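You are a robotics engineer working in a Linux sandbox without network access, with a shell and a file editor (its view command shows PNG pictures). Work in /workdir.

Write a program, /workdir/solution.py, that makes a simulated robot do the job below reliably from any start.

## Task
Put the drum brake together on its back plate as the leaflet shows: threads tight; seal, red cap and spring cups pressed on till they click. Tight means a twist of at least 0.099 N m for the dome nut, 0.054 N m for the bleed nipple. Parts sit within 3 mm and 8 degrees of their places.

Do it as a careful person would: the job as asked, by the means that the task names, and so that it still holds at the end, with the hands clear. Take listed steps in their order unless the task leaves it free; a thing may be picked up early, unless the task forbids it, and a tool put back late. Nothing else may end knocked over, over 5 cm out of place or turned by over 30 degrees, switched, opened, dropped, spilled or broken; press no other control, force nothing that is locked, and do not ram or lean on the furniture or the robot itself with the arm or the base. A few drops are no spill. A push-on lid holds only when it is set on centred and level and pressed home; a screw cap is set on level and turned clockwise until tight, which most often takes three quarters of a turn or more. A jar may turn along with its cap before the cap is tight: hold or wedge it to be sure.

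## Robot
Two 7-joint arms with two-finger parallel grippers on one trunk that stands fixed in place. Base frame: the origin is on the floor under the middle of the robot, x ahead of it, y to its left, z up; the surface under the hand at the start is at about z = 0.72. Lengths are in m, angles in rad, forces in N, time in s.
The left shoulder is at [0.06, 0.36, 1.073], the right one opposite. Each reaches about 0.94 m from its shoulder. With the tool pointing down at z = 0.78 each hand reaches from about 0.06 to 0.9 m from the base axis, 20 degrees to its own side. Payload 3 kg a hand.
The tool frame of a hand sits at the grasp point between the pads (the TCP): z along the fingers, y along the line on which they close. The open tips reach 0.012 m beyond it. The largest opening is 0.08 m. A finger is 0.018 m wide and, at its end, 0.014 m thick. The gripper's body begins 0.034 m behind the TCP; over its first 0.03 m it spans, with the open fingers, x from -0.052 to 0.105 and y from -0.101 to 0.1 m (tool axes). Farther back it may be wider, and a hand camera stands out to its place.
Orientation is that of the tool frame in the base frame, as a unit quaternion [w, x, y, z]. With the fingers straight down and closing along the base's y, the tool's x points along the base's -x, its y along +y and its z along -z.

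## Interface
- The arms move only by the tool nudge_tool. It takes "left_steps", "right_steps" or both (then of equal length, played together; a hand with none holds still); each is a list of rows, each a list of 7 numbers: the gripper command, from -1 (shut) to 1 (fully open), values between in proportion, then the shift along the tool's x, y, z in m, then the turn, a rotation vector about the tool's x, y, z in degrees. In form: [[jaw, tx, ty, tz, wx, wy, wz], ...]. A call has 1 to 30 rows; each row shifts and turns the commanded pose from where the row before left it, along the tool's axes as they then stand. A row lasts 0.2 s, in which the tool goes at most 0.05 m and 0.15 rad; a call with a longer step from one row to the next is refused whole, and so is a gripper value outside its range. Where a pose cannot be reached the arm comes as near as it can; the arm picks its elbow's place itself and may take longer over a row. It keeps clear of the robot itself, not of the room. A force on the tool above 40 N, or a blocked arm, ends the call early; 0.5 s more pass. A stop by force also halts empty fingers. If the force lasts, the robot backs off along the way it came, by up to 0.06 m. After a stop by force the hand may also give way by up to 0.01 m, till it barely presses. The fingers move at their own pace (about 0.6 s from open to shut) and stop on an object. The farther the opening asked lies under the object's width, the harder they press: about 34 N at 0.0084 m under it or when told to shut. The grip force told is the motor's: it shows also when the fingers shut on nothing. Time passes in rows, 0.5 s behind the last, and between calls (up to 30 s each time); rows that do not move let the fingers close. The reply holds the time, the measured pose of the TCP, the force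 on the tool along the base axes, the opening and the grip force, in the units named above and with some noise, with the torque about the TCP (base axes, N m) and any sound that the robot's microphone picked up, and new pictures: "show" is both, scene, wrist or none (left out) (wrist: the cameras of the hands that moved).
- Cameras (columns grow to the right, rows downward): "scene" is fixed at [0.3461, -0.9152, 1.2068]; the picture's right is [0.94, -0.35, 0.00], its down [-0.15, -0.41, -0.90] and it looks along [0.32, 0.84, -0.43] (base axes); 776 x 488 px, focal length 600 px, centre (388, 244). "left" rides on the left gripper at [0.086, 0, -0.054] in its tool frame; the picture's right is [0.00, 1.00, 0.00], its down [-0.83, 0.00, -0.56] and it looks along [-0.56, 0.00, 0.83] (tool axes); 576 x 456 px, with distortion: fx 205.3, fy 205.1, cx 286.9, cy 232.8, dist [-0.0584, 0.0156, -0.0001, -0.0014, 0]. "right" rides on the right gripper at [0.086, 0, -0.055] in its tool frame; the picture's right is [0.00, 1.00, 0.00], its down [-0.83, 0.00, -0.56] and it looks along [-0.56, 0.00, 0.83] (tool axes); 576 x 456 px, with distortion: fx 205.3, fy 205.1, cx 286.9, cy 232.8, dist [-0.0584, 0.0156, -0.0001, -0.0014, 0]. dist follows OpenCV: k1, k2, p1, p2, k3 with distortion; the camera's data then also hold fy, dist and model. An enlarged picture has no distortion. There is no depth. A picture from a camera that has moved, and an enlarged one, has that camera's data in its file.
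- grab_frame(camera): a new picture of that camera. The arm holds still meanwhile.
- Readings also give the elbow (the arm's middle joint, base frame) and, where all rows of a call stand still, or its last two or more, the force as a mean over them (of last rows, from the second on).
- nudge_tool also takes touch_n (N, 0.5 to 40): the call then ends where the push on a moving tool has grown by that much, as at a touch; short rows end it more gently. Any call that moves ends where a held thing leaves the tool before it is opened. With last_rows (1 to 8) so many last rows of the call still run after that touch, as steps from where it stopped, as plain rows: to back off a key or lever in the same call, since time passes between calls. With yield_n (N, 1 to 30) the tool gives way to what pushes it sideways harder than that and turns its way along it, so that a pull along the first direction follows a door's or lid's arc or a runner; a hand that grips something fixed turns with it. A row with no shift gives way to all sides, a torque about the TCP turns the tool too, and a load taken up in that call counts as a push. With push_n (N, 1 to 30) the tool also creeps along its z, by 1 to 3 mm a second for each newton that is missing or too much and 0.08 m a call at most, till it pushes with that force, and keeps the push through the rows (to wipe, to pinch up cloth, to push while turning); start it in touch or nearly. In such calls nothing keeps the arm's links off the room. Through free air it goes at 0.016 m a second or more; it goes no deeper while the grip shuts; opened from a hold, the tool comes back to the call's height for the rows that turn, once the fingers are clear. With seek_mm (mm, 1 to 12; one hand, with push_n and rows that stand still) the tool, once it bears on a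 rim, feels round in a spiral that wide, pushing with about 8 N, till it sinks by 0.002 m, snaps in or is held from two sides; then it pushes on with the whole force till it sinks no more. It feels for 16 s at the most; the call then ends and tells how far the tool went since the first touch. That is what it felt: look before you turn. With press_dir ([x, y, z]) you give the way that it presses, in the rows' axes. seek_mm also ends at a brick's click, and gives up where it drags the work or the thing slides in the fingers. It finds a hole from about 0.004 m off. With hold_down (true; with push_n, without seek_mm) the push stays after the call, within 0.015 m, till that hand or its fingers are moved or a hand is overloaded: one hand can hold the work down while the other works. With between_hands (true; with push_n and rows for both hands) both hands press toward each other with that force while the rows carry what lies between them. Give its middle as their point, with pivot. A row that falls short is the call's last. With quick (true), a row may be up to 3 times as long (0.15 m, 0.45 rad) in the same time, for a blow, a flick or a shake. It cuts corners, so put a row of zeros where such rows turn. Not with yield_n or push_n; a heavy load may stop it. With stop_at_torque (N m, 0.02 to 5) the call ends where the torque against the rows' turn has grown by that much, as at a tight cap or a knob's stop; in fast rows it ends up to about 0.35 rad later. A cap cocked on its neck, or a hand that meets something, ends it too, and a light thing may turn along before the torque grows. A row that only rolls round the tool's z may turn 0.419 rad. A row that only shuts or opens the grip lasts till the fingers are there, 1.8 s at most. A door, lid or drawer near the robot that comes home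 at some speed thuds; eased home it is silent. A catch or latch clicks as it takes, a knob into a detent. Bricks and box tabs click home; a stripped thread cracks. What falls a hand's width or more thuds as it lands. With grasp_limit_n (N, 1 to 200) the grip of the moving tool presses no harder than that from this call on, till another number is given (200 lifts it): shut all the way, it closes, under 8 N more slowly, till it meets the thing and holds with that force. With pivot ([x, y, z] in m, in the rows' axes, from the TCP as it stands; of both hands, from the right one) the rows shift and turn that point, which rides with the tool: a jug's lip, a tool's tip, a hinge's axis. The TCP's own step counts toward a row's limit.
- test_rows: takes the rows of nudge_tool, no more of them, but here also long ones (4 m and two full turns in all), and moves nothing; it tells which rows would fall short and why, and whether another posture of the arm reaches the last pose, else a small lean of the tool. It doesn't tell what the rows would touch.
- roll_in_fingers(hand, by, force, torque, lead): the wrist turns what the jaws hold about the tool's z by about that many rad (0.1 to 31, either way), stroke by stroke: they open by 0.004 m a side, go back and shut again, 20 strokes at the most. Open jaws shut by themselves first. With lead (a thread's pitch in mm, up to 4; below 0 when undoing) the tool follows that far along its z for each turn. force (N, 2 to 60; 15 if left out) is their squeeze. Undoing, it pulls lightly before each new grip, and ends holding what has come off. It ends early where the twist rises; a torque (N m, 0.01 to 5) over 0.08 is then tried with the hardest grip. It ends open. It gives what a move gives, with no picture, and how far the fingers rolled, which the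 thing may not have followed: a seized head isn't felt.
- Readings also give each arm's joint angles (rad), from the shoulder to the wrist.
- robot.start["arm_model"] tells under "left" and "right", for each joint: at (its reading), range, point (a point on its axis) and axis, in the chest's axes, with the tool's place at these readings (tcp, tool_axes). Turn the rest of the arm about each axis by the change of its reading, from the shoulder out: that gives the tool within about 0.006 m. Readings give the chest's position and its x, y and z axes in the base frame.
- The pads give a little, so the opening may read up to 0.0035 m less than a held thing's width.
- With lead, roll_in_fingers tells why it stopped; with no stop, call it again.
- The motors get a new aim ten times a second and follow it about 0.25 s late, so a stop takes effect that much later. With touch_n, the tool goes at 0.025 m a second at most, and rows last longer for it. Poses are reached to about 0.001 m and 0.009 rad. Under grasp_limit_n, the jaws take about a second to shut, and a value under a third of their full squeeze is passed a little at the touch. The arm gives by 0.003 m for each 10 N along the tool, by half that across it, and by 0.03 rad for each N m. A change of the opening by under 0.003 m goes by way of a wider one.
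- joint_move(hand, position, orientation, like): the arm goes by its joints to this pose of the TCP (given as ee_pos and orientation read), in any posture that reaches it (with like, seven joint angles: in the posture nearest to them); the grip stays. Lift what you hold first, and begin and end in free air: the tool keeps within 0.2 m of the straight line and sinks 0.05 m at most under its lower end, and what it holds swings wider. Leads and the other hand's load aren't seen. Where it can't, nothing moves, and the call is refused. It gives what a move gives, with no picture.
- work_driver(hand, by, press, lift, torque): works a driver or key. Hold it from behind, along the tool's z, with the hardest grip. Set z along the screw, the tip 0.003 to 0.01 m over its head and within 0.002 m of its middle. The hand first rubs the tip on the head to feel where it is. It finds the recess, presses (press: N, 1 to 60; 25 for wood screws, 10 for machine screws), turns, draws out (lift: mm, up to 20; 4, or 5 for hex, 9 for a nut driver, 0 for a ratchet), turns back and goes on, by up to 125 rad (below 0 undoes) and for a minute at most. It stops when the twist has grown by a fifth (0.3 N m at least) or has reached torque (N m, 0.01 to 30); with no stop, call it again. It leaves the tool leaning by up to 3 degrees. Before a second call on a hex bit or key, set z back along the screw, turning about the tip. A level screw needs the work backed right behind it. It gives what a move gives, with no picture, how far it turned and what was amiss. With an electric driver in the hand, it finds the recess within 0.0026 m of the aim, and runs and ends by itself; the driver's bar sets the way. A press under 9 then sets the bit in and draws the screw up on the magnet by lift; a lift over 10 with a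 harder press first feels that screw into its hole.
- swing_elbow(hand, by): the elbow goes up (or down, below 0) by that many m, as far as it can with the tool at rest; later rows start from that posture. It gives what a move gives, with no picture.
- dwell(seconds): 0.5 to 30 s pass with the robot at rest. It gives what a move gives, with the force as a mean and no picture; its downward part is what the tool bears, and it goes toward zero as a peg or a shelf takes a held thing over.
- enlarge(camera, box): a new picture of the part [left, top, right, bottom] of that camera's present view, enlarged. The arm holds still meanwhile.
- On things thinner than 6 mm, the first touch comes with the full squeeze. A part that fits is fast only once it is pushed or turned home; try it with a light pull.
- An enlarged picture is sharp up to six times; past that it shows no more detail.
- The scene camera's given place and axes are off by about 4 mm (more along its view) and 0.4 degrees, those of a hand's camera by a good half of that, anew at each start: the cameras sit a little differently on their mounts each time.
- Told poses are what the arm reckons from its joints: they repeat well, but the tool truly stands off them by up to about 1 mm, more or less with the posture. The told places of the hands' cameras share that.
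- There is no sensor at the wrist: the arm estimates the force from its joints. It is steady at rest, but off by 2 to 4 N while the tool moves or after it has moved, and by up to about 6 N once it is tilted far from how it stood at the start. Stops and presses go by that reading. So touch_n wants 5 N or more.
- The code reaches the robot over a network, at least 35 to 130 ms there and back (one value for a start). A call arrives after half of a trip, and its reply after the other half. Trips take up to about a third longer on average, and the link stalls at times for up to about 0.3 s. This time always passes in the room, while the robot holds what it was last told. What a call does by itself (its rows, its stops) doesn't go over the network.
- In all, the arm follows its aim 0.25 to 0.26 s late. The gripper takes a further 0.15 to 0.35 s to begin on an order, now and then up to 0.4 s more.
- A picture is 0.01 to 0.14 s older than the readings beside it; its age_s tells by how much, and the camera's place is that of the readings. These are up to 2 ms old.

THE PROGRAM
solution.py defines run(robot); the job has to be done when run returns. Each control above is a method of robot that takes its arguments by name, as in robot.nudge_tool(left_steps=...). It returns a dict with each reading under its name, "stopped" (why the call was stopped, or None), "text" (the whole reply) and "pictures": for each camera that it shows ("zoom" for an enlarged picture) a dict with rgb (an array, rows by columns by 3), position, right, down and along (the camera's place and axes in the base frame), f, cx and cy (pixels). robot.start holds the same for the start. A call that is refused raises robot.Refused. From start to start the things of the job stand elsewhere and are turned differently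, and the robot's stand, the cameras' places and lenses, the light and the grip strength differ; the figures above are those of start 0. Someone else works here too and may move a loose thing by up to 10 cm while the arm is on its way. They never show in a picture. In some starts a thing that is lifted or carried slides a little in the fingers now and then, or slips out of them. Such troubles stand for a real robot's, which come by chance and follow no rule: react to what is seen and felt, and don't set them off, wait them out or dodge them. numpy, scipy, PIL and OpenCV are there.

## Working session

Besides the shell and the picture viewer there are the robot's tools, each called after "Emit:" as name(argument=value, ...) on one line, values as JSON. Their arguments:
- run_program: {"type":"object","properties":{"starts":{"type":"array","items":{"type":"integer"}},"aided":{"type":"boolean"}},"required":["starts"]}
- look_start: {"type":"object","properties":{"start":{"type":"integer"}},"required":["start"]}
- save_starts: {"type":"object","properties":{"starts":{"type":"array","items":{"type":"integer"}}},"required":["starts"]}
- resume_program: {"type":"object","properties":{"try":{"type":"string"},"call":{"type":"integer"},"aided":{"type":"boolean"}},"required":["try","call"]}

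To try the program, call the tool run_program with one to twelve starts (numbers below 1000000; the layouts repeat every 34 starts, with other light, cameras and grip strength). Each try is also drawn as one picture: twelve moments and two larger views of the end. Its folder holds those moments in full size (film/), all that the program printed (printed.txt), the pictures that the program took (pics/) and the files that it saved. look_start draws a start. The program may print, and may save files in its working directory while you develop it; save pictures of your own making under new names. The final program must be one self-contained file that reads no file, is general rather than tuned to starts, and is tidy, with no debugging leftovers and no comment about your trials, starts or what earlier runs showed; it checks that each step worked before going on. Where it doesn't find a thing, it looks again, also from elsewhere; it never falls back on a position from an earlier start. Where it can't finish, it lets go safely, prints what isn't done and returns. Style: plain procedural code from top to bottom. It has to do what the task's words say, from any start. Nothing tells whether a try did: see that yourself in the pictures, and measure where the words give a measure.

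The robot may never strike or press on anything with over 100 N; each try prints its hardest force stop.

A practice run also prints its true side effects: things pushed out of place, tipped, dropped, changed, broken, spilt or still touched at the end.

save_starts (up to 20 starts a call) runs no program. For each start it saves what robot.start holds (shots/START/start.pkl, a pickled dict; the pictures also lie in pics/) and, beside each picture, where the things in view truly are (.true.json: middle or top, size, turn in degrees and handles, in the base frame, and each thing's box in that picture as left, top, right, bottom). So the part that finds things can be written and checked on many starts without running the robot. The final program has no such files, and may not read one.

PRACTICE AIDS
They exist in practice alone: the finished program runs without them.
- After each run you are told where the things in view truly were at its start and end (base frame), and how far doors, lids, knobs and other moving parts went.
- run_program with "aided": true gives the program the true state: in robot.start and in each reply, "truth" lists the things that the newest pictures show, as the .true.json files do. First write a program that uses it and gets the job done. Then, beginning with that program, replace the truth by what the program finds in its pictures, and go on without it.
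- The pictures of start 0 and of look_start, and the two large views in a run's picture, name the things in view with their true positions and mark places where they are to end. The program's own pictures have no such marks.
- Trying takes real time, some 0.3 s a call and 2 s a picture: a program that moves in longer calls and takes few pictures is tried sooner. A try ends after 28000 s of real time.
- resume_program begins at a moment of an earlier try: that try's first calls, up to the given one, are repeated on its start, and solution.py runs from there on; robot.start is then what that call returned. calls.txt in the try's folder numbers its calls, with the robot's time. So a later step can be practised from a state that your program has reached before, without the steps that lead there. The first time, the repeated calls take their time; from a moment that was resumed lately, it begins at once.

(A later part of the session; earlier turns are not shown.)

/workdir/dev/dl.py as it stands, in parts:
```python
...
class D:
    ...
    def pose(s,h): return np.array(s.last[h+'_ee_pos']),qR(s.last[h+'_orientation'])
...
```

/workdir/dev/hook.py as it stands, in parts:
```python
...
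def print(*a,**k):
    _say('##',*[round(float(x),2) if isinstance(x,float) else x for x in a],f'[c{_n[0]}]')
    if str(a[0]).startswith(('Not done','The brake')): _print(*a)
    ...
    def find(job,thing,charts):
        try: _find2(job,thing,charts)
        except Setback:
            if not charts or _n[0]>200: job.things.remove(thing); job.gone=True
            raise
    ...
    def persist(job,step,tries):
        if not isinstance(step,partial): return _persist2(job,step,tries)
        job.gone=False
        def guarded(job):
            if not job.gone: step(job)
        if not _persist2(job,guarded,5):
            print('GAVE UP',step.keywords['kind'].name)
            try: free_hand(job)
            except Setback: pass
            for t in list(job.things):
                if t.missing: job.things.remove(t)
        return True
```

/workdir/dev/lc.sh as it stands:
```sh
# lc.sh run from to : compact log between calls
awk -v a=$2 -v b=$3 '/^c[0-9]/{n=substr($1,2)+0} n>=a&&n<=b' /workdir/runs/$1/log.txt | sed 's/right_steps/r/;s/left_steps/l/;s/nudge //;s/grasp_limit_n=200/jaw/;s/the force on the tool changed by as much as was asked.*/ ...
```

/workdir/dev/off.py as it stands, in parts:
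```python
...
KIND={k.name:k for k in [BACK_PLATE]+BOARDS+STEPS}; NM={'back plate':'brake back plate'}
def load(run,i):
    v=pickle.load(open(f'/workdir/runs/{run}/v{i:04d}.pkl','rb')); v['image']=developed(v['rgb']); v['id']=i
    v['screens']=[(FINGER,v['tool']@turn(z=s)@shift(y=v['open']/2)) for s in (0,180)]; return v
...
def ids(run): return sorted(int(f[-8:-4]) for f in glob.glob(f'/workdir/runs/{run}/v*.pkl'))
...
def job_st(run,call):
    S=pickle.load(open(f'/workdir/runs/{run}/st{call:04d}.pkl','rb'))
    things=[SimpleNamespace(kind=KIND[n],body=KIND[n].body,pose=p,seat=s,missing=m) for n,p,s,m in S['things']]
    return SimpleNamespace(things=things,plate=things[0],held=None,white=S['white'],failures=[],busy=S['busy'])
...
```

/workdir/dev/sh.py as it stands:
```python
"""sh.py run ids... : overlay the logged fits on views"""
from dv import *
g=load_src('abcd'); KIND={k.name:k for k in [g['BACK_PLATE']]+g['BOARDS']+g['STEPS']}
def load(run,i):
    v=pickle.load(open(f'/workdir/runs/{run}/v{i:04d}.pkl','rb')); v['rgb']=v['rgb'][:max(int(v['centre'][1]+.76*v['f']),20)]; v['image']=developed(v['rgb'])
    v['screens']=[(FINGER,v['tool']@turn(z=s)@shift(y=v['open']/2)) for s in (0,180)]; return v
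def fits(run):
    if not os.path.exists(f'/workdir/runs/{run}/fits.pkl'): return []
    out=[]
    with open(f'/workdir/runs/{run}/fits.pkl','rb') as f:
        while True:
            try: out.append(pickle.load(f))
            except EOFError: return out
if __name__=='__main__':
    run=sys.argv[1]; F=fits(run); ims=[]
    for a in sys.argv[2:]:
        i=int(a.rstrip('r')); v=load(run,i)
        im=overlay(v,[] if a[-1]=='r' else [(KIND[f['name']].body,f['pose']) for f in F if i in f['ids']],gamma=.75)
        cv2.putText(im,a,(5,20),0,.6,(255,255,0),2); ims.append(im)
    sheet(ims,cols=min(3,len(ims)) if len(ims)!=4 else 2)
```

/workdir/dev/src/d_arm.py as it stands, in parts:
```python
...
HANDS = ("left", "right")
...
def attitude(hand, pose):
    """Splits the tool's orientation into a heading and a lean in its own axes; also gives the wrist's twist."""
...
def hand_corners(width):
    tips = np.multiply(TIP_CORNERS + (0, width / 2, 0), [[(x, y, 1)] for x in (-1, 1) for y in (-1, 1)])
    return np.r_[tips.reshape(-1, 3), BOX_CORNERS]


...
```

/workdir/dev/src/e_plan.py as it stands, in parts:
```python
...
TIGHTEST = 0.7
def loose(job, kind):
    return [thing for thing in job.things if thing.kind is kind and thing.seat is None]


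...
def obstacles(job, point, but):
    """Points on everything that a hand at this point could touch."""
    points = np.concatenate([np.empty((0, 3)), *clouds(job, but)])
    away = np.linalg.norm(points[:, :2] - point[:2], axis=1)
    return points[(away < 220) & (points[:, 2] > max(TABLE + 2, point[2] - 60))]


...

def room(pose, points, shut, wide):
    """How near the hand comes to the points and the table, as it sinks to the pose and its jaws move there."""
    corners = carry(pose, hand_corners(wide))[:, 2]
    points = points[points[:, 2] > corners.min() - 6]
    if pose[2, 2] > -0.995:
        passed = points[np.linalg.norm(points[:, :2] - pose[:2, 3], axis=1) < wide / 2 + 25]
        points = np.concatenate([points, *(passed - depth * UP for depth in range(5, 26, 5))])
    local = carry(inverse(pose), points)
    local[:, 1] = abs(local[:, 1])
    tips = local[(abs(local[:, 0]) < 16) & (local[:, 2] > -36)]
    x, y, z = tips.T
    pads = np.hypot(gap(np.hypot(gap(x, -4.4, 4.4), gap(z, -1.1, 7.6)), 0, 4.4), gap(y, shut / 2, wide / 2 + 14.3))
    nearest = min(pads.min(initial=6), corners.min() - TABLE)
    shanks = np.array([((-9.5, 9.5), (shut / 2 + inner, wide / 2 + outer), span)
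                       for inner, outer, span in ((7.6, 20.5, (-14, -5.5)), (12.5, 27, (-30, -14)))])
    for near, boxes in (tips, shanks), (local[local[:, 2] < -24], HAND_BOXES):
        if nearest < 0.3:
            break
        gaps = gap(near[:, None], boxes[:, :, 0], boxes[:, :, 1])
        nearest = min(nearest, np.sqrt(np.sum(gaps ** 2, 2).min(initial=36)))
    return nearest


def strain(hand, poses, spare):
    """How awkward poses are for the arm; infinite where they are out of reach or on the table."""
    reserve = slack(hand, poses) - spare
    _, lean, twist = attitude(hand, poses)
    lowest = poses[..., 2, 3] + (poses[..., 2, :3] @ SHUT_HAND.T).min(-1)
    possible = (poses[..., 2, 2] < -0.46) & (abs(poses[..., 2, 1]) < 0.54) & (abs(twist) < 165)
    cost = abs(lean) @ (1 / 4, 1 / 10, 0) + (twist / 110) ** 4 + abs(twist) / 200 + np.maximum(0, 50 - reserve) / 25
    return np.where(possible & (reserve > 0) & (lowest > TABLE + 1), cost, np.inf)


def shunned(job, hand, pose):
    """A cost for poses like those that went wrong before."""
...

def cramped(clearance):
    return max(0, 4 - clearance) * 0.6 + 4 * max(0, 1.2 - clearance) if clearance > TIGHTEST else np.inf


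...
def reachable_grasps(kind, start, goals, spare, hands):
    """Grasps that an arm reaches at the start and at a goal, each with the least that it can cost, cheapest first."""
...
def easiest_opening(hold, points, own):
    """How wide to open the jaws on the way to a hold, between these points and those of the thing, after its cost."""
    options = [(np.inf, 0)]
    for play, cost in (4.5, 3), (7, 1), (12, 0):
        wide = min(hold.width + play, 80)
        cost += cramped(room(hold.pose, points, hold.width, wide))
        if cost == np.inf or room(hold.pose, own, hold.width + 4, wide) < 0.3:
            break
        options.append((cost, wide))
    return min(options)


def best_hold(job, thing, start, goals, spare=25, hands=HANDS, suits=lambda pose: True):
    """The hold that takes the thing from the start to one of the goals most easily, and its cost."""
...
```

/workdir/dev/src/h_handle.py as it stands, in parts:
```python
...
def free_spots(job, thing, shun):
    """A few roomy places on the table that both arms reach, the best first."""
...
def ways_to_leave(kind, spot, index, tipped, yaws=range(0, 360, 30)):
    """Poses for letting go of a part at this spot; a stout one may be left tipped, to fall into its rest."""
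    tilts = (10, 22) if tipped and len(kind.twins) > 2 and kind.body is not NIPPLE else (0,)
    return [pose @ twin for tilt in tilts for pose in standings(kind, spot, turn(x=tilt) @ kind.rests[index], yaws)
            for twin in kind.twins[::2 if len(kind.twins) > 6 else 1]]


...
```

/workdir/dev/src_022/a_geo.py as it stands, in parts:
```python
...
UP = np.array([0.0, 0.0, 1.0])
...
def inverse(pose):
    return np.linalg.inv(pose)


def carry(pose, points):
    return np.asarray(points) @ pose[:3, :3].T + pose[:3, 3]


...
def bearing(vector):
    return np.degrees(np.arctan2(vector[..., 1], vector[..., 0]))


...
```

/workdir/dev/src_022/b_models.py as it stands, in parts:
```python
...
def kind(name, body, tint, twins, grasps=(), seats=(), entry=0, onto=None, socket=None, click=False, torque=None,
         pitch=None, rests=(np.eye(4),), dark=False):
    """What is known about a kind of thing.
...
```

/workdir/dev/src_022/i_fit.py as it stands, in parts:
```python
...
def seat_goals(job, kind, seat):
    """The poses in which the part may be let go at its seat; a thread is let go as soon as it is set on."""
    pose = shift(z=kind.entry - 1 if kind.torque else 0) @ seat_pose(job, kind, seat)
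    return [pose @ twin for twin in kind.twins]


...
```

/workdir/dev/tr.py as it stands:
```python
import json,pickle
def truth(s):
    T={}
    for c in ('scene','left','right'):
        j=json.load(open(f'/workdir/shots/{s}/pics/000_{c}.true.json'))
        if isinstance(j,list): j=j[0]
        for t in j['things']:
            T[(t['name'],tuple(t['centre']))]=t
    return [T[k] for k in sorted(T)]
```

```bash
cd /workdir/dev; sh lc.sh 024_start52 153 172 190; cat s2.py
```

```text
c154 t473 r=1 jaw [616.1 -175.8 822.2] F [0. 0.9 -0.7] w54.0 M0.000 
c155 t475 r=9 [714.8 -249.7 762.1] F [-0.1 0.6 0.8] w54.0 
c156 t476 swing by=0.3 [715.7 -250.9 762.] F [0.4 0.3 -1.2] w54.0 M0.090 right hand out of reach, approached as far as the arm can: row 1
 fit hub seal v[157] sight met 0.74 step [0. 0.11 0.35 0.02 0.07 0.29] at [715.47 -249.75 735.35]
c158 t478 r=2 [715.1 -248.8 759.] F [0.5 0.4 -0.7] w54.0 M0.020 
c159 t479 r=2 [715.3 -249.9 756.8] F [-0.3 0.3 0.1] w54.0 M-0.040 
c160 t480 r=5 touch_n=8 [715.4 -249.5 745.] F [-0.4 0.4 -0.9] w54.0 
c161 t481 r=1 jaw [715.5 -249.5 744.9] F [0. 0.3 -0.8] w42.8 M0.020 
 gripped hub seal right width 42 att 49.0 [0. 0. -0.] -5.0 place [0.19 0. 9.55]
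c162 t483 r=6 [715.5 -250.3 753.1] F [0.3 1.6 0.3] w39.2 stopped in row 4 (right hand): the held thing left the tool; the commanded pose is now the measured one
## Setback: the hub seal has slipped out. [c162]
c163 t484 r=1 jaw [714.9 -249.4 752.9] F [-0.2 1.9 0.1] w45.0 M-0.030 
c164 t486 r=7 [715.3 -250.4 793.4] F [-0.2 0.6 -0.4] w45.0 
c165 t487 r=1 jaw [715.3 -250.3 793.4] F [-0.1 0.4 -0.4] w80.0 M0.060 
c166 t491 r=17 [715.2 -250.1 827.6] F [-0.4 0.3 -1.1] w80.0 
c167 t492 swing by=0.3 [715.1 -249.7 827.6] F [0.3 0.2 -0.2] w80.0 M0.000 right hand out of reach, approached as far as the arm can: row 1
c169 t496 r=16 [715.8 -250.7 827.3] F [-0.1 0.7 -0.8] w80.0 
c170 t497 swing by=0.3 [715.5 -251.5 827.9] F [0.5 -0.1 -0.6] w80.0 M-0.030 right hand out of reach, approached as far as the arm can: row 1
 exam hub seal v[168, 171] sure 0.64 at [716.6 -249.3 734.5] up [0.01 -0.01 1.]
#> found hub seal [716.6 -249.3 735.] up [-0. 0. 1.] [c171]
## == hub seal [717. -249. 735.] [c171]
## restand? hub seal [c171]
c172 t506 r=1 jaw [715.3 -251.1 827.7] F [0.3 0.6 -0.2] w54.0 M-0.010 
"""s2.py run:id[r] ... : overlay logged fits, several runs"""
from sh import *
ims=[]
for a in sys.argv[1:]:
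    run,ids=a.split(':'); F=fits(run)
    for x in ids.split(','):
        i=int(x.rstrip('r')); v=load(run,i)
        im=overlay(v,[] if x[-1]=='r' else [(KIND[f['name']].body,f['pose']) for f in F if i in f['ids']],gamma=.75)
        cv2.putText(im,run[-2:]+':'+x,(5,20),0,.6,(255,255,0),2); ims.append(im)
sheet(ims,cols=min(3,len(ims)) if len(ims)!=4 else 2,scale=1 if len(ims)<=6 else .8)
```

```bash
cd /workdir/dev; python3 s2.py 024_start52:157,168r,171r; python3 - <<'E'
import sys; sys.path.insert(0,'/workdir/dev')
from off import *
job=job_st('024_start52',153); th=loose(job,KIND['hub seal'])[0]; b=[t for t in job.things if t.kind.name=='spring board'][0]
print(carry(inverse(b.pose),th.pose[:3,3]))
E
grep -h "gripped hub seal" -A2 ../runs/0{18,19,21,22,24}_start*/log.txt | grep -A2 "width 42\|width 12" | cut -c1-170 | head -40
```

```text
[-0.88 61.77 15.  ]
   gripped hub seal left width 42 att -35.0 [  0. -20.   0.] 34.0 place [ 0.32  0.   11.06]
c149 t532 nudge left_steps=6 [822.9  25.  757.8] F [-0.6 -2.   1. ] w40.2 
c151 t537 nudge left_steps=22 [447.2 167.5 749.5] F [-0.6 -0.5  1.4] w40.2 
--
   gripped hub seal left width 42 att -59.0 [ 0. -1.  0.] 25.0 place [-0.24  0.    9.3 ]
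c198 t584 nudge left_steps=6 [494.2  -1.1 761.5] F [ 1.3 -0.4 -1.7] w40.5  
c200 t589 nudge left_steps=24 [389.3 -37.7 760.5] F [1.1 0.1 0. ] w40.2  
--
   gripped hub seal left width 42 att -97.0 [  0. -10.   0.] -4.0 place [-0.43  0.    9.61]
c235 t673 nudge left_steps=6 [389.9  -7.  757.4] F [ 1.4 -1.  -0.2] w40.5  
c237 t677 nudge left_steps=21 [391.  -14.5 830. ] F [ 0.2 -0.4 -2. ] w40.5  left hand out of reach, approached as far as the arm can: row 12 (row 12: joint 1 at its end (
--
   gripped hub seal right width 42 att 24.0 [  0. -20.   0.] -38.0 place [ 0.13  0.   11.54]
c313 t830 nudge right_steps=6 [ 865.4 -115.2  758.8] F [ 1.5  0.1 -1.4] w40.5  
c315 t835 nudge right_steps=22 [ 465.5 -125.4  749.8] F [-0.1  2.1 -0.5] w40.1  
--
   gripped hub seal right width 42 att 27.0 [  0. -20.   0.] -34.0 place [ 0.28  0.   10.63]
c432 t1039 nudge right_steps=6 [ 866.3 -117.   757.1] F [ 1.2  0.8 -2.3] w40.5  
c434 t1044 nudge right_steps=22 [ 465.2 -121.3  751.1] F [ 0.4 -0.8  0.1] w40.1  
--
   gripped hub seal right width 42 att 49.0 [ 0.  0. -0.] -5.0 place [0.19 0.   9.55]
c162 t483 nudge right_steps=6 [ 715.5 -250.3  753.1] F [0.3 1.6 0.3] w39.2  stopped in row 4 (right hand): the held thing left the tool; the commanded pose is now the mea
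## Setback: the hub seal has slipped out. [c162]
--
   gripped hub seal right width 42 att 48.0 [-0. -0.  0.] -6.0 place [0.18 0.   8.94]
c180 t515 nudge right_steps=6 [ 716.5 -248.6  754. ] F [ 0.3  0.  -1.1] w39.6  stopped in row 4 (right hand): the held thing left the tool; the commanded pose is now the 
## Setback: the hub seal has slipped out. [c180]
--
   gripped hub seal right width 42 att 47.0 [-0. -0.  0.] -8.0 place [0.2  0.   9.64]
c198 t544 nudge right_steps=6 [ 715.7 -250.   754.4] F [ 0.6  1.1 -1. ] w39.6  stopped in row 4 (right hand): the held thing left the tool; the commanded pose is now the 
## Setback: the hub seal has slipped out. [c198]
--
   gripped hub seal right width 42 att 58.0 [ 0. -0.  0.] 4.0 place [0.53 0.   8.68]
c216 t573 nudge right_steps=6 [ 715.8 -249.1  754.3] F [-0.6  0.7 -0.2] w39.2  stopped in row 4 (right hand): the held thing left the tool; the commanded pose is now the 
## Setback: the hub seal has slipped out. [c216]
--
   gripped hub seal right width 42 att 61.0 [-0.  0.  0.] 6.0 place [-0.18  0.    8.94]
c234 t604 nudge right_steps=6 [ 714.7 -248.6  753.7] F [-0.9  0.9 -0.2] w39.2  stopped in row 4 (right hand): the held thing left the tool; the commanded pose is now the 
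## Setback: the hub seal has slipped out. [c234]
--
```

View /workdir/dev/m.png

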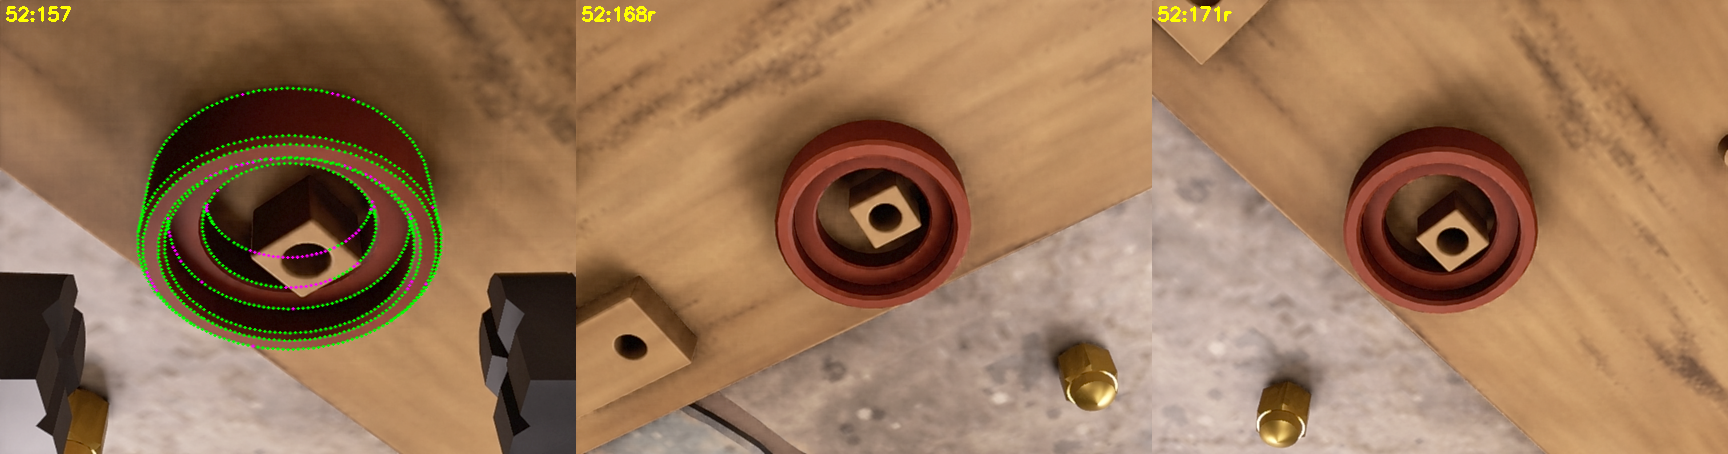

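```bash
cd /workdir/dev; grep "gripped hub seal .* width 42" -B2 -A1 ../runs/0{18,19,21,22,24}_start*/log.txt | grep -v "^--\|gripped" | sed 's/.*runs.//;s/nudge //;s/  */ /g' | cut -c1-150 | head -36; sh lc.sh 024_start46 302 323 200
```

```text
021_start5/log.txt-c147 t529 left_steps=5 touch_n=8 [823.2 24.6 736.1] F [-0.4 -1.2 0.5] w54.0 
021_start5/log.txt-c148 t530 left_steps=1 grasp_limit_n=200 [823.1 24.6 736.2] F [ 0.1 -1.8 0.5] w40.4 
021_start5/log.txt-c149 t532 left_steps=6 [822.9 25. 757.8] F [-0.6 -2. 1. ] w40.2 
024_start102/log.txt-c196 t581 left_steps=7 touch_n=8 [493.8 -0.6 738.6] F [ 0.1 -1.4 -0.1] w54.0 
024_start102/log.txt-c197 t582 left_steps=1 grasp_limit_n=200 [493.8 -0.6 738.6] F [-0.1 -1.5 -0.1] w40.2 M0.270 
024_start102/log.txt-c198 t584 left_steps=6 [494.2 -1.1 761.5] F [ 1.3 -0.4 -1.7] w40.5 
024_start102/log.txt-c233 t670 left_steps=5 touch_n=8 [390.2 -6.8 735.7] F [ 1.9 -0.6 -1. ] w54.0 
024_start102/log.txt-c234 t672 left_steps=1 grasp_limit_n=200 [390.2 -6.8 735.7] F [ 2.2 -0.8 -1.3] w40.5 M0.080 
024_start102/log.txt-c235 t673 left_steps=6 [389.9 -7. 757.4] F [ 1.4 -1. -0.2] w40.5 
024_start46/log.txt-c311 t827 right_steps=5 touch_n=8 [ 865.5 -115.5 737.2] F [1.3 1.2 0. ] w54.0 
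024_start46/log.txt-c312 t828 right_steps=1 grasp_limit_n=200 [ 865.5 -115.6 737.3] F [1.2 0.5 0.5] w40.5 M-0.160 
024_start46/log.txt-c313 t830 right_steps=6 [ 865.4 -115.2 758.8] F [ 1.5 0.1 -1.4] w40.5 
024_start46/log.txt-c430 t1036 right_steps=5 touch_n=8 [ 865.4 -117.6 736.1] F [ 1.8 0.9 -0.5] w54.0 
024_start46/log.txt-c431 t1038 right_steps=1 grasp_limit_n=200 [ 865.7 -116.6 736.2] F [1. 0.2 1.2] w40.3 M-0.220 
024_start46/log.txt-c432 t1039 right_steps=6 [ 866.3 -117. 757.1] F [ 1.2 0.8 -2.3] w40.5 
024_start52/log.txt-c160 t480 right_steps=5 touch_n=8 [ 715.4 -249.5 745. ] F [-0.4 0.4 -0.9] w54.0 
024_start52/log.txt-c161 t481 right_steps=1 grasp_limit_n=200 [ 715.5 -249.5 744.9] F [ 0. 0.3 -0.8] w42.8 M0.020 
024_start52/log.txt-c162 t483 right_steps=6 [ 715.5 -250.3 753.1] F [0.3 1.6 0.3] w39.2 stopped in row 4 (right hand): the held thing left the tool; t
024_start52/log.txt-c178 t512 right_steps=5 touch_n=8 [ 716.7 -249.7 744.5] F [ 0.5 1.1 -0.5] w54.0 
024_start52/log.txt-c179 t513 right_steps=1 grasp_limit_n=200 [ 716.8 -249.8 744.4] F [ 0.5 0.2 -0.5] w42.4 M0.010 
024_start52/log.txt-c180 t515 right_steps=6 [ 716.5 -248.6 754. ] F [ 0.3 0. -1.1] w39.6 stopped in row 4 (right hand): the held thing left the tool; 
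024_start52/log.txt-c196 t541 right_steps=5 touch_n=8 [ 715.6 -250.2 744.9] F [-0.4 0.5 0.3] w53.6 
024_start52/log.txt-c197 t542 right_steps=1 grasp_limit_n=200 [ 715.7 -249.9 745. ] F [-0.5 0.3 0.5] w42.2 M0.090 
024_start52/log.txt-c198 t544 right_steps=6 [ 715.7 -250. 754.4] F [ 0.6 1.1 -1. ] w39.6 stopped in row 4 (right hand): the held thing left the tool; 
024_start52/log.txt-c214 t571 right_steps=5 touch_n=8 [ 715.7 -249.4 744.1] F [0.2 0.3 0.6] w54.0 
024_start52/log.txt-c215 t572 right_steps=1 grasp_limit_n=200 [ 715.9 -249.3 744.2] F [0.2 0.6 0.5] w42.8 M0.010 
024_start52/log.txt-c216 t573 right_steps=6 [ 715.8 -249.1 754.3] F [-0.6 0.7 -0.2] w39.2 stopped in row 4 (right hand): the held thing left the tool;
024_start52/log.txt-c232 t602 right_steps=5 touch_n=8 [ 714.9 -248.3 744.5] F [-0.6 0.3 0.5] w54.0 
024_start52/log.txt-c233 t603 right_steps=1 grasp_limit_n=200 [ 714.9 -248.2 744.5] F [-0.6 1.1 0. ] w42.8 M-0.040 
024_start52/log.txt-c234 t604 right_steps=6 [ 714.7 -248.6 753.7] F [-0.9 0.9 -0.2] w39.2 stopped in row 4 (right hand): the held thing left the tool;
024_start52/log.txt-c250 t630 right_steps=5 touch_n=8 [ 714.6 -248.7 744.7] F [ 0.5 -0.1 1.3] w54.0 
024_start52/log.txt-c251 t632 right_steps=1 grasp_limit_n=200 [ 714.5 -248.6 744.7] F [-0.3 0.2 0.8] w42.4 M-0.050 
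024_start52/log.txt-c252 t633 right_steps=6 [ 715. -248.1 755.5] F [0.3 0.4 0.3] w39.6 stopped in row 5 (right hand): the held thing left the tool; th
024_start52/log.txt-c269 t660 right_steps=5 touch_n=8 [ 714.3 -248.8 744.6] F [0.3 1.2 0. ] w53.6 
024_start52/log.txt-c270 t662 right_steps=1 grasp_limit_n=200 [ 714. -248.7 744.4] F [ 0.9 1.3 -0.3] w42.8 M0.020 
024_start52/log.txt-c271 t663 right_steps=6 [ 715. -248.1 752.8] F [-0.3 0.2 0.9] w39.2 stopped in row 4 (right hand): the held thing left the tool; t
c303 t809 r=1 jaw [380. -500.5 1000.1] F [3.5 2. -1.] w54.0 M-0.090 
c304 t814 l=22 [382.6 501.5 999.1] F [0.4 1.4 0.3] w71.8 
c305 t816 l=4 [380.3 500.1 999.7] F [0.8 1.3 0.4] w71.8 
c306 t822 r=27 [864.9 -115.5 752.8] F [2.3 1.1 1.] w54.0 
c307 t823 swing by=0.3 [864.9 -116.4 752.1] F [3.1 0.3 0.1] w54.0 M-0.060 right hand out of reach, approached as far as the arm can: row 1
 fit hub seal v[308] sight met 0.73 step [0.55 0.18 0.39 -0.06 0.13 0.01] at [869.01 -114.28 726.39]
c309 t824 r=2 [865.3 -115.8 750.1] F [2.6 0.1 0.7] w54.0 M-0.220 
c310 t825 r=2 [865.4 -115.8 747.5] F [3.5 1.4 -0.3] w54.0 M-0.150 
c311 t827 r=5 touch_n=8 [865.5 -115.5 737.2] F [1.3 1.2 0.] w54.0 
c312 t828 r=1 jaw [865.5 -115.6 737.3] F [1.2 0.5 0.5] w40.5 M-0.160 
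 gripped hub seal right width 42 att 24.0 [0. -20. 0.] -38.0 place [0.13 0. 11.54]
c313 t830 r=6 [865.4 -115.2 758.8] F [1.5 0.1 -1.4] w40.5 
c315 t835 r=22 [465.5 -125.4 749.8] F [-0.1 2.1 -0.5] w40.1 
c316 t836 swing by=0.3 [465.4 -126.1 749.3] F [1.4 1. -0.4] w40.1 M-0.200 right hand out of reach, approached as far as the arm can: row 1
c318 t837 r=3 [464.6 -123.7 747.2] F [0.2 0.2 -1.] w40.1 
c319 t838 r=2 [464.6 -123.7 745.3] F [0.2 1.3 -0.9] w40.1 M-0.340 
c320 t841 r=11 touch_n=5 [464.7 -123.6 734.9] F [1. 1.6 0.9] w40.1 
c321 t842 r=1 jaw [464.6 -123.6 735.1] F [1.2 1.7 1.4] w48.1 M-0.200 
c322 t844 r=6 [465. -123.5 765.1] F [1.7 1.2 -0.6] w48.1 
 fit hub seal v[323] sight met 0.12 step [-6.48 -1.74 0.03 -0.01 0.04 2.49] at [458.26 -121.6 726.03]
## Setback: the hub seal is not where it should be. [c323]
```

```bash
cd /workdir/dev; cat res.py; echo ------; cat exp.py | head -40; ls ../runs/024_start52/st*; sed -n 150,156p ../runs/024_start52/calls.txt | cut -c1-150; python3 - <<'E'
import pickle
v=pickle.load(open('/workdir/runs/024_start52/v0157.pkl','rb')); print(v['truth'])
E
```

```text
# ======== resume from a dumped state
def _run(robot):
    name,call=open('/workdir/dev/resume.txt').read().split(); _n[0]=int(call)
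    S=_pk.load(open(f'/workdir/runs/{name}/st{int(call):04d}.pkl','rb')); K={k.name:k for k in SEARCH_ORDER}
    things=[SimpleNamespace(kind=K[n],body=K[n].body,pose=p,seat=s,missing=m) for n,p,s,m in S['things']]
    job=SimpleNamespace(robot=robot,now=dict(robot.start),jaw=S['jaw'],busy=S['busy'],held=None,camera=S['camera'],white=S['white'],things=things,plate=things[0],failures=[])
    robot.start['pictures']={h:_pk.load(open(f'/workdir/shots/{int(name.split("start")[1])%34}/start.pkl','rb'))['pictures'][h] for h in HANDS}
    _J[0]=job
    to_fit=[(kind,seat) for kind in STEPS for seat in kind.seats][sum(t.seat is not None for t in things):]
    if len(to_fit)==14: persist(job,bring_plate,6)
    while to_fit and persist(job,partial(fit_part,kind=to_fit[0][0],seat=to_fit[0][1]),7): to_fit.pop(0)
    persist(job,retire,2); print("Not done:",[k.name for k,_ in to_fit])
------

def _q(job,h): return np.degrees(job.now[h+'_joint angles']).round()
def _like(h,P):
    b=np.radians(bearing(from_shoulder(h,P))); hd=np.radians(attitude(h,P)[0])
    return [float(v) for v in (-SIDE[h]*b,.3,0,2.0,0,1.0,SIDE[h]*(hd-b))]
def _jm(job,h,P):
    try:
        t=job.now['time']
        r=order(job,'joint_move',hand=h,position=[float(v) for v in P[:3,3]/1000],orientation=[float(v) for v in np.roll(Rotation.from_matrix(P[:3,:3]).as_quat(),1)],like=_like(h,P))
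        print('JM',P[:3,3].round(),_q(job,h),job.now['time']-t,step_between(tool(job,h),P),r['text'][-150:].replace('\n','|')); return True
    except Exception as e: print('JM refused',P[:3,3].round(),str(e)[:80])
def run(robot):
    job = SimpleNamespace(robot=robot, now=dict(robot.start), jaw=dict(left=1, right=1), held=None, busy=None,
                          camera=dict(left=CAMERA, right=CAMERA), things=[], failures=[])
    rng=np.random.default_rng(int(robot.start['left_ee_pos'][0]*1e4))
    for hand in HANDS:
        job.busy=None; travel(job,hand,parking(hand)); print('park',hand,_q(job,hand))
    job.things=[SimpleNamespace(kind=None,body=PLATE,pose=shift(600,0,745),seat=None)]
    for h in HANDS:
        for i in range(14):
            while True:
                p=(rng.uniform(370,800),SIDE[h]*rng.uniform(100,480),835) if i%2==0 else (rng.uniform(550,700),rng.uniform(-60,60),835)
                P=posed(p,rng.uniform(0,360))
                if strain(h,P,20)<3: break
            if i%5==4: P=parking(h)
            try: travel(job,h,P)
            except Exception as e: print('fail',str(e)[:60])
            q=_q(job,h); print(h,P[:3,3].round(),'b',round(bearing(from_shoulder(h,P))),'tw',round(attitude(h,P)[2]),q)
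            if abs(q[0])>100:
                here=tool(job,h); hd=attitude(h,here)[0]
                up=shift(z=950-here[2,3])@here
                glide(job,h,up,30)
                if not _jm(job,h,up):
                    d=unit(from_shoulder(h,up)*[1,1,0]); mid=posed(np.r_[60,360*SIDE[h],950]+d*500,hd)
                    glide(job,h,mid,30); print('mid',_q(job,h)); _jm(job,h,mid)
../runs/024_start52/st0000.pkl
../runs/024_start52/st0006.pkl
../runs/024_start52/st0153.pkl
../runs/024_start52/st0271.pkl
150 461.4 s enlarge
151 465.2 s nudge_tool
152 466.5 s swing_elbow
153 466.6 s enlarge
154 472.7 s nudge_tool
155 475.1 s nudge_tool
156 476.5 s swing_elbow
[{'name': 'brake back plate', 'centre': [0.545, 0.033, 0.75], 'size': [0.196, 0.196, 0.06], 'yaw': 24.0, 'tilt': 0, 'foot_top_z': [0.72, 0.78]}, {'name': 'brake shoe', 'centre': [0.655, 0.418, 0.744], 'size': [0.078, 0.148, 0.03], 'yaw': 90.0, 'tilt': 180, 'foot_top_z': [0.729, 0.759]}, {'name': 'steady spring', 'centre': [0.555, -0.123, 0.726], 'size': [0.013, 0.013, 0.014], 'yaw': 89.0, 'tilt': 90, 'foot_top_z': [0.718, 0.735]}, {'name': 'brake shoe', 'centre': [0.655, 0.272, 0.745], 'size': [0.078, 0.148, 0.03], 'yaw': -141.0, 'tilt': 1, 'foot_top_z': [0.729, 0.76]}, {'name': 'steady spring', 'centre': [0.834, 0.042, 0.727], 'size': [0.013, 0.013, 0.014], 'yaw': 84.0, 'tilt': 0, 'foot_top_z': [0.72, 0.734]}, {'name': 'adjuster strut', 'centre': [0.755, 0.106, 0.731], 'size': [0.12, 0.02, 0.023], 'yaw': 163.0, 'tilt': 0, 'foot_top_z': [0.72, 0.743]}, {'name': 'anchor link', 'centre': [0.655, -0.333, 0.741], 'size': [0.066, 0.022, 0.004], 'yaw': -90.0, 'tilt': 0, 'foot_top_z': [0.739, 0.743]}, {'name': 'wheel cylinder', 'centre': [0.517, -0.316, 0.742], 'size': [0.068, 0.026, 0.044], 'yaw': 52.0, 'tilt': 0, 'foot_top_z':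 [0.72, 0.764]}, {'name': 'dome nut', 'centre': [0.616, -0.112, 0.727], 'size': [0.016, 0.014, 0.017], 'yaw': 161.0, 'tilt': 90, 'foot_top_z': [0.716, 0.737]}, {'name': 'spring cup', 'centre': [0.595, -0.281, 0.739], 'size': [0.018, 0.018, 0.008], 'yaw': -90.0, 'tilt': 0, 'foot_top_z': [0.735, 0.743]}, {'name': 'dome nut', 'centre': [0.795, -0.226, 0.728], 'size': [0.016, 0.014, 0.017], 'yaw': 100.0, 'tilt': 0, 'foot_top_z': [0.72, 0.737]}, {'name': 'spring cup', 'centre': [0.595, -0.343, 0.739], 'size': [0.018, 0.018, 0.008], 'yaw': -90.0, 'tilt': 0, 'foot_top_z': [0.735, 0.743]}, {'name': 'bleed nipple', 'centre': [0.621, -0.174, 0.74], 'size': [0.014, 0.012, 0.023], 'yaw': 97.0, 'tilt': 0, 'foot_top_z': [0.729, 0.752]}, {'name': 'dust cap', 'centre': [0.747, 0.002, 0.727], 'size': [0.013, 0.013, 0.014], 'yaw': -118.0, 'tilt': 0, 'foot_top_z': [0.72, 0.734]}, {'name': 'hub seal', 'centre': [0.715, -0.249, 0.735], 'size': [0.043, 0.042, 0.012], 'yaw': 170.0, 'tilt': 0, 'foot_top_z': [0.729, 0.741]}, {'name': 'spring board', 'centre': [0.655, -0.25, 0.729], 'size': [0.25, 0.18, 0.019], 'yaw': -90.0, 'tilt': 0, 'foot_top_z': [0.72, 0.739]}]
```

```bash
cd /workdir/dev; grep "brake shoe" ../runs/024_start37/log.txt | head -12 | cut -c1-170; cat > t41.py <<'E'
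from off import *
job=job_st('024_start37',385); kind=KIND['brake shoe']
for th in loose(job,kind):
  print(th.pose[:3,3],th.pose[2,:3],bearing(th.pose[:3,0]))
  for seat in kind.seats:
    if th.pose[2,2]*seat[2,2]<0: continue
    goals=seat_goals(job,kind,seat)
    opts=reachable_grasps(kind,th.pose,goals,25,HANDS); print(len(opts),'options')
    pts=obstacles(job,th.pose[:3,3],th); own=carry(th.pose,th.body['cloud'])
    for b,pick,hand,g,tw in opts[:14]:
        P=th.pose@tw@g.pose; G_=goals[0]@g.pose
        print(f'{b:.1f}',hand,P[:3,3].round(),attitude(hand,P)[1].round(),'room',round(room(P,pts,g.width,g.width+4.5),1),'own',round(room(P,own,g.width+4,g.width+4.5),1),'land',round(room(G_,obstacles(job,goals[0][:3,3],th),g.width,g.width+6),1))
E
python3 t41.py; python3 s2.py 024_start37:$(grep "exam brake shoe" ../runs/024_start37/log.txt | head -2 | sed 's/.*v\[\([0-9]*\), \([0-9]*\).*/\1,\2/' | tr '\n' ',' | sed 's/,$//')
```

```text
   exam brake shoe v[65, 67] sure 0.75 at [567.8 249.8 737. ] up [0.22 0.08 0.97] 3.4s
#> found brake shoe [567.8 249.8 737.5] up [0.22 0.08 0.97] [c67]
   exam brake shoe v[70, 72] sure 0.73 at [655.4 367.7 742.9] up [-0.  0. -1.] 3.0s
#> found brake shoe [655.4 367.7 743.8] up [ 0. -0. -1.] [c72]
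## == brake shoe [568. 250. 737.] [c385]
## restand? brake shoe [c385]
## draw_out brake shoe [c385]
   exam brake shoe v[399, 402] sure 0.75 at [567.5 249.8 737.5] up [0.23 0.08 0.97] 0.4s
#> found brake shoe [567.5 249.8 737.3] up [0.23 0.08 0.97] [c402]
## restand? brake shoe [c402]
## draw_out brake shoe [c402]
   exam brake shoe v[415, 418] sure 0.75 at [567.4 249.6 737.1] up [0.22 0.08 0.97] 0.4s
[567.8  249.78 737.47] [0.22 0.08 0.97] -79.50170435861207
134 options
4.4 left [555. 217. 759.] [11. -8.  0.] room 6.0 own 0.0 land 4.1
4.4 left [558. 214. 741.] [11. -8.  0.] room 0.0 own 0.0 land 0.0
4.6 left [542. 219. 756.] [10.  0. -0.] room 6.0 own 0.0 land 6.0
4.6 left [541. 219. 756.] [ 10. -10.   0.] room 6.0 own 0.0 land 6.0
4.6 left [545. 215. 739.] [10.  0. -0.] room 3.5 own 0.0 land 0.0
4.6 left [544. 215. 739.] [ 10. -10.   0.] room 3.3 own 0.0 land 0.0
4.7 left [557. 217. 759.] [11.  2. -0.] room 6.0 own 0.0 land 1.8
4.7 left [559. 213. 741.] [11.  2. -0.] room 0.0 own 0.0 land 0.0
5.3 left [594. 225. 762.] [14. -2.  0.] room 6.0 own 0.0 land 4.2
5.3 left [596. 221. 744.] [14. -2.  0.] room 0.0 own 0.0 land 0.0
5.9 right [541. 219. 756.] [-10.  10.   0.] room 6.0 own 0.0 land 6.0
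5.9 right [544. 215. 739.] [-10.  10.   0.] room 3.3 own 0.0 land 0.0
6.1 right [555. 217. 759.] [-11.   8.   0.] room 6.0 own 0.0 land 4.1
6.1 right [558. 214. 741.] [-11.   8.   0.] room 0.0 own 0.0 land 0.0
[655.36 367.67 743.75] [ 0. -0. -1.] 89.72740305239194
52 options
1.2 left [639. 402. 759.] [-0.  0.  0.] room 6.0 own 1.4 land 4.2
1.4 left [639. 402. 741.] [-0.  0.  0.] room 0.2 own 0.0 land 0.0
1.4 left [625. 397. 759.] [-0.  0.  0.] room 6.0 own 1.5 land 6.0
1.5 left [625. 397. 741.] [-0.  0.  0.] room 0.2 own 0.0 land 0.0
2.6 left [678. 401. 759.] [ 0.  0. -0.] room 6.0 own 1.5 land 4.1
2.6 left [638. 401. 759.] [ -0. -10.   0.] room 6.0 own 0.8 land 5.0
2.7 left [678. 401. 741.] [ 0.  0. -0.] room 0.2 own 0.0 land 0.0
2.7 left [638. 401. 741.] [ -0. -10.   0.] room 0.0 own 0.0 land 0.0
3.1 left [624. 396. 741.] [ -0. -10.   0.] room 0.0 own 0.0 land 0.0
3.1 left [624. 396. 759.] [ -0. -10.   0.] room 6.0 own 0.8 land 6.0
4.0 left [640. 402. 759.] [-0. 10.  0.] room 6.0 own 0.8 land 1.9
4.1 left [640. 402. 741.] [-0. 10.  0.] room 0.0 own 0.0 land 0.0
4.3 left [626. 397. 759.] [-0. 10.  0.] room 6.0 own 0.8 land 6.0
4.4 left [626. 397. 741.] [-0. 10.  0.] room 0.0 own 0.0 land 0.0
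```

View /workdir/dev/m.png

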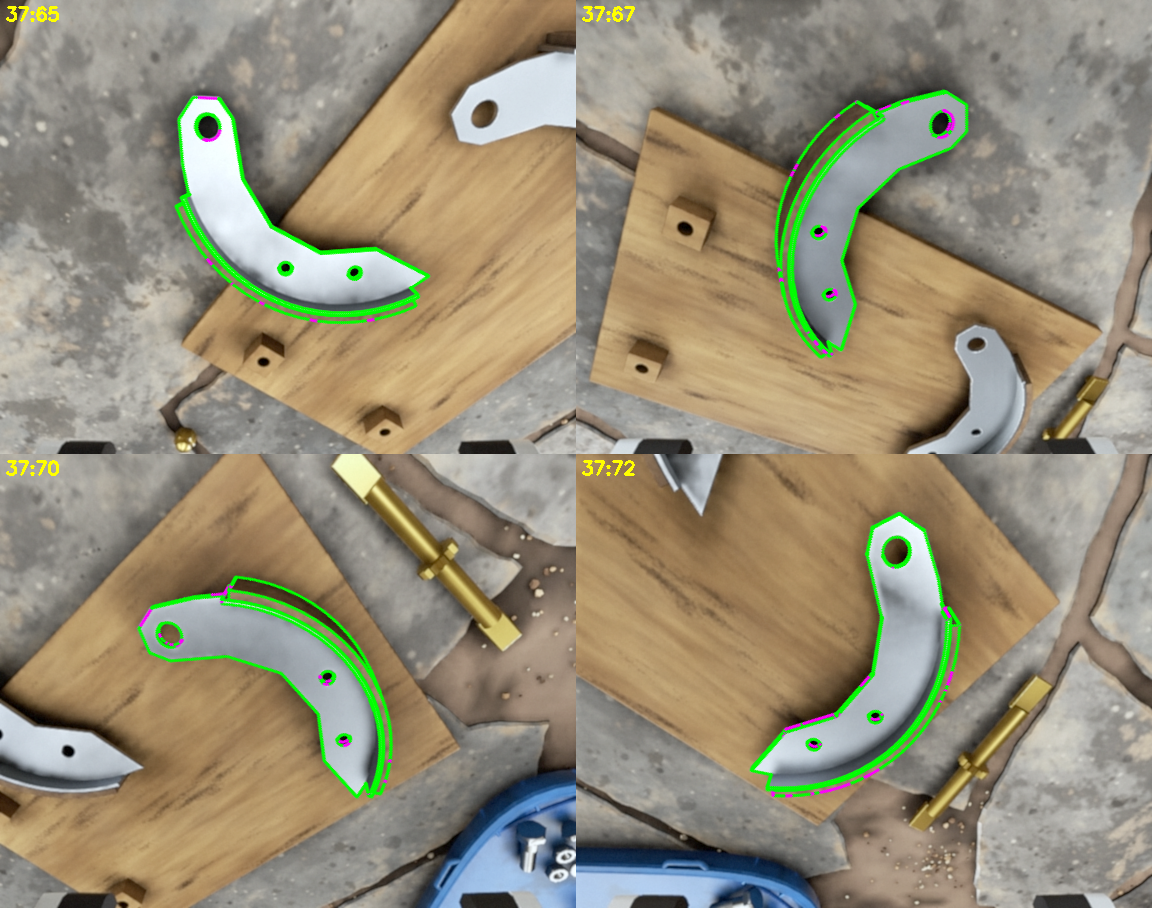

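```bash
cd /workdir/dev; python3 - <<'E'
def sub(f,a,b,n=1):
    p='/workdir/dev/'+f; s=open(p).read(); assert s.count(a)>=1,(f,a); assert n==0 or s.count(a)==n,(f,a,s.count(a)); open(p,'w').write(s.replace(a,b))
sub('src/e_plan.py','''def room(pose, points, shut, wide):
    """How near the hand comes to the points and the table, as it sinks to the pose and its jaws move there."""
    corners = carry(pose, hand_corners(wide))[:, 2]
    points = points[points[:, 2] > corners.min() - 6]
    if pose[2, 2] > -0.995:
        passed = points[np.linalg.norm(points[:, :2] - pose[:2, 3], axis=1) < wide / 2 + 25]
        points = np.concatenate([points, *(passed - depth * UP for depth in range(5, 26, 5))])
    local = carry(inverse(pose), points)
''','''def clearance(pose, points, shut, wide):
    """How near the hand comes to the points and the table while its jaws move between two openings."""
    corners = carry(pose, hand_corners(wide))[:, 2]
    local = carry(inverse(pose), points[points[:, 2] > corners.min() - 6])
''')
sub('src/e_plan.py','''    return nearest


def strain''','''    return nearest


def room(pose, points, shut, wide):
    """The clearance at the pose and, for a leaning hand, on its way straight down to there."""
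    nearest = clearance(pose, points, shut, wide)
    if pose[2, 2] > -0.995 and nearest > 0.3:
        passed = points[np.linalg.norm(points[:, :2] - pose[:2, 3], axis=1) < wide / 2 + 25]
        swept = np.concatenate([passed - depth * UP for depth in range(5, 26, 5)])
        nearest = min(nearest, clearance(pose, swept, wide, wide))
    return nearest


def strain''')
sub('src/e_plan.py','''def cramped(clearance):
    return max(0, 4 - clearance) * 0.6 + 4 * max(0, 1.2 - clearance) if clearance > TIGHTEST else np.inf''','''def cramped(space):
    return max(0, 4 - space) * 0.6 + 4 * max(0, 1.2 - space) if space > TIGHTEST else np.inf''')
sub('src/e_plan.py','''        if cost == np.inf or room(hold.pose, own, hold.width + 4, wide) < 0.3:
            break
        options.append((cost, wide))''','''        if cost == np.inf or clearance(hold.pose, own, hold.width + 4, wide) < 0.3:
            break
        if room(hold.pose, own, wide, wide) > 1:
            options.append((cost, wide))''')
sub('hook.py','job.things.remove(thing)','job.things[:]=[t for t in job.things if t is not thing]')
sub('hook.py','''            for t in list(job.things):
                if t.missing: job.things.remove(t)''','''            job.things[:]=[t for t in job.things if not t.missing]''')
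E
cat > t42.py <<'E'
from off import *
for run,call,name in ('024_start37',385,'brake shoe'),('024_start46',302,'hub seal'),('024_start52',153,'hub seal'),('021_start5',0,'hub seal'):
  if not call: call=sorted(int(f[-8:-4]) for f in glob.glob(f'/workdir/runs/{run}/st*.pkl'))[3]
  job=job_st(run,call); kind=KIND[name]; th=loose(job,kind)[0]
  goals=seat_goals(job,kind,kind.seats[0]); c,h=best_hold(job,th,th.pose,goals); print(run,th.pose[:3,3],'direct',c,h and (attitude(h.hand,h.pose),h.width,h.wide))
  places=ways_to_leave(kind,free_spots(job,th,np.empty((0,2)))[0],0,False); c,h=best_hold(job,th,th.pose,places); print('  move',c,h and (attitude(h.hand,h.pose),h.width,h.wide))
  if name=='hub seal':
    pts=obstacles(job,th.pose[:3,3],th); own=carry(th.pose,th.body['cloud'])
    for b,pick,hand,g,tw in [o for o in reachable_grasps(kind,th.pose,places,25,HANDS) if o[3].width<5][:4]:
        P=th.pose@tw@g.pose; print(f'    {b:.1f}',hand,P[:3,3].round(),attitude(hand,P)[1].round(),'room',round(room(P,pts,g.width,g.width+4.5),1),'own',round(clearance(P,own,g.width+4,g.width+4.5),1),round(room(P,own,g.width+4.5,g.width+4.5),1))
E
python3 t42.py; for s in 102:711 106:656 110:875 110:1138 106:174; do sh lc.sh 024_start${s%:*} ${s#*:} $((${s#*:}+32)) 130 | grep "exam\|CHAOS"|head -4; done
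```

```text
024_start37 [567.8  249.78 737.47] direct 4.36106319483997 ((np.float64(-2.9448946722397196), array([11.22, -7.84,  0.  ]), np.float64(58.142653245942995)), 5.6, 17.6)
  move 4.166556087848958 ((np.float64(-2.9448946722397196), array([11.22, -7.84,  0.  ]), np.float64(58.142653245942995)), 5.6, 17.6)
024_start46 [ 868.46 -114.46  726.  ] direct inf None
  move 21.74455803283965 ((np.float64(24.145179417266476), array([  0., -20.,   0.]), np.float64(-37.71686468109982)), 42, 54)
    6.0 right [ 854. -102.  739.] [  0. -20.   0.] room 6.0 own 0.0 0.0
    6.0 right [ 851. -106.  739.] [  0. -20.   0.] room 6.0 own 0.0 0.0
    6.1 right [858. -98. 739.] [  0. -20.   0.] room 6.0 own 0.0 0.0
    7.1 right [ 859. -131.  739.] [ 0. 20. -0.] room 6.0 own 0.0 0.0
024_start52 [ 715.47 -249.86  735.  ] direct inf None
  move 14.671993976122117 ((np.float64(49.11224553661212), array([-0.,  0.,  0.]), np.float64(-5.426304710189584)), 42, 54)
    0.1 right [ 701. -237.  749.] [-0.  0.  0.] room 0.0 own 0.6 0.9
    0.1 right [ 698. -241.  749.] [-0.  0.  0.] room 0.0 own 0.7 0.9
    0.2 right [ 705. -234.  749.] [-0.  0.  0.] room 0.0 own 0.6 0.9
    0.2 right [ 697. -246.  749.] [-0.  0.  0.] room 0.0 own 0.7 0.9
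## CHAOS drop brake shoe [-26. 5. 121.] [c711]
 exam brake shoe v[716, 718] sure 0.32 at [610.5 -102.4 790.3] up [-0.43 0.12 -0.89]
 exam brake shoe v[726, 729] sure 0.30 at [644.4 -109.7 735.2] up [-0.18 0.03 0.98]
 exam brake shoe v[733, 736] sure 0.20 at [616.8 -148.8 747.1] up [-0.24 -0.18 -0.95]
## CHAOS drop brake shoe [-51. -29. 98.] [c656]
 exam brake shoe v[661, 663] sure 0.28 at [545.1 -37.2 753.8] up [-0.3 0.16 -0.94]
 exam brake shoe v[671, 674] sure 0.23 at [635.5 57.7 738.9] up [-0.2 -0.12 -0.97]
 exam brake shoe v[678, 681] sure 0.31 at [511.3 -6.8 735.8] up [-0.19 0. 0.98]
## CHAOS drop anchor link [-0. -64. 110.] [c875]
 exam anchor link v[882, 885] sure 0.29 at [616.4 106.6 758.2] up [0.01 -0.23 -0.97]
 exam anchor link v[892, 895] sure 0.24 at [576.5 233.7 725.7] up [-0.07 0.08 0.99]
 exam anchor link v[899, 902] sure 0.18 at [549.2 207.1 724.4] up [0.07 -0.23 0.97]
## CHAOS drop dome nut [20. -62. 113.] [c1138]
 exam dome nut v[1143, 1145] sure -0.00 at [598.2 107.9 757.5] up [0.35 0.04 0.94]
 exam dome nut v[1154, 1157] sure 0.01 at [478.2 248.1 738.1] up [-0.08 0.98 0.2]
 exam dome nut v[1161, 1164] sure -0.13 at [729.3 194.1 726.] up [-0.2 0.97 0.16]
## CHAOS drop wheel cylinder [18. 125. 105.] [c174]
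 exam wheel cylinder v[179, 181] sure 0.17 at [500.7 -175.4 735.8] up [0.04 0.63 0.78]
 exam wheel cylinder v[187, 189] sure 0.19 at [556. -204.6 735.9] up [0.23 0.94 -0.26]
 exam wheel cylinder v[192, 194] sure 0.19 at [427.7 -320.7 733.] up [-0.28 0.94 0.19]Traceback (most recent call last):
  File "/workdir/dev/t42.py", line 4, in <module>
    job=job_st(run,call); kind=KIND[name]; th=loose(job,kind)[0]
                                              ~~~~~~~~~~~~~~~^^^
IndexError: list index out of range
```

```bash
cd /workdir/dev; sed -i 's/if room(hold.pose, own, wide, wide) > 1:/if room(hold.pose, own, wide, wide) > 0.3:/' src/e_plan.py; sed -i "s/,('021_start5',0,'hub seal')//" t42.py; f(){ python3 -c "
from off import *
print([i for i in ids('024_start$1') if i>$2][$3])"; }; python3 s2.py 024_start102:716r,$(f 102 718 0)r 024_start106:661r,$(f 106 663 0)r 024_start110:$(f 110 885 0)r,$(f 110 1145 0)r
```

```text
(no output)
```

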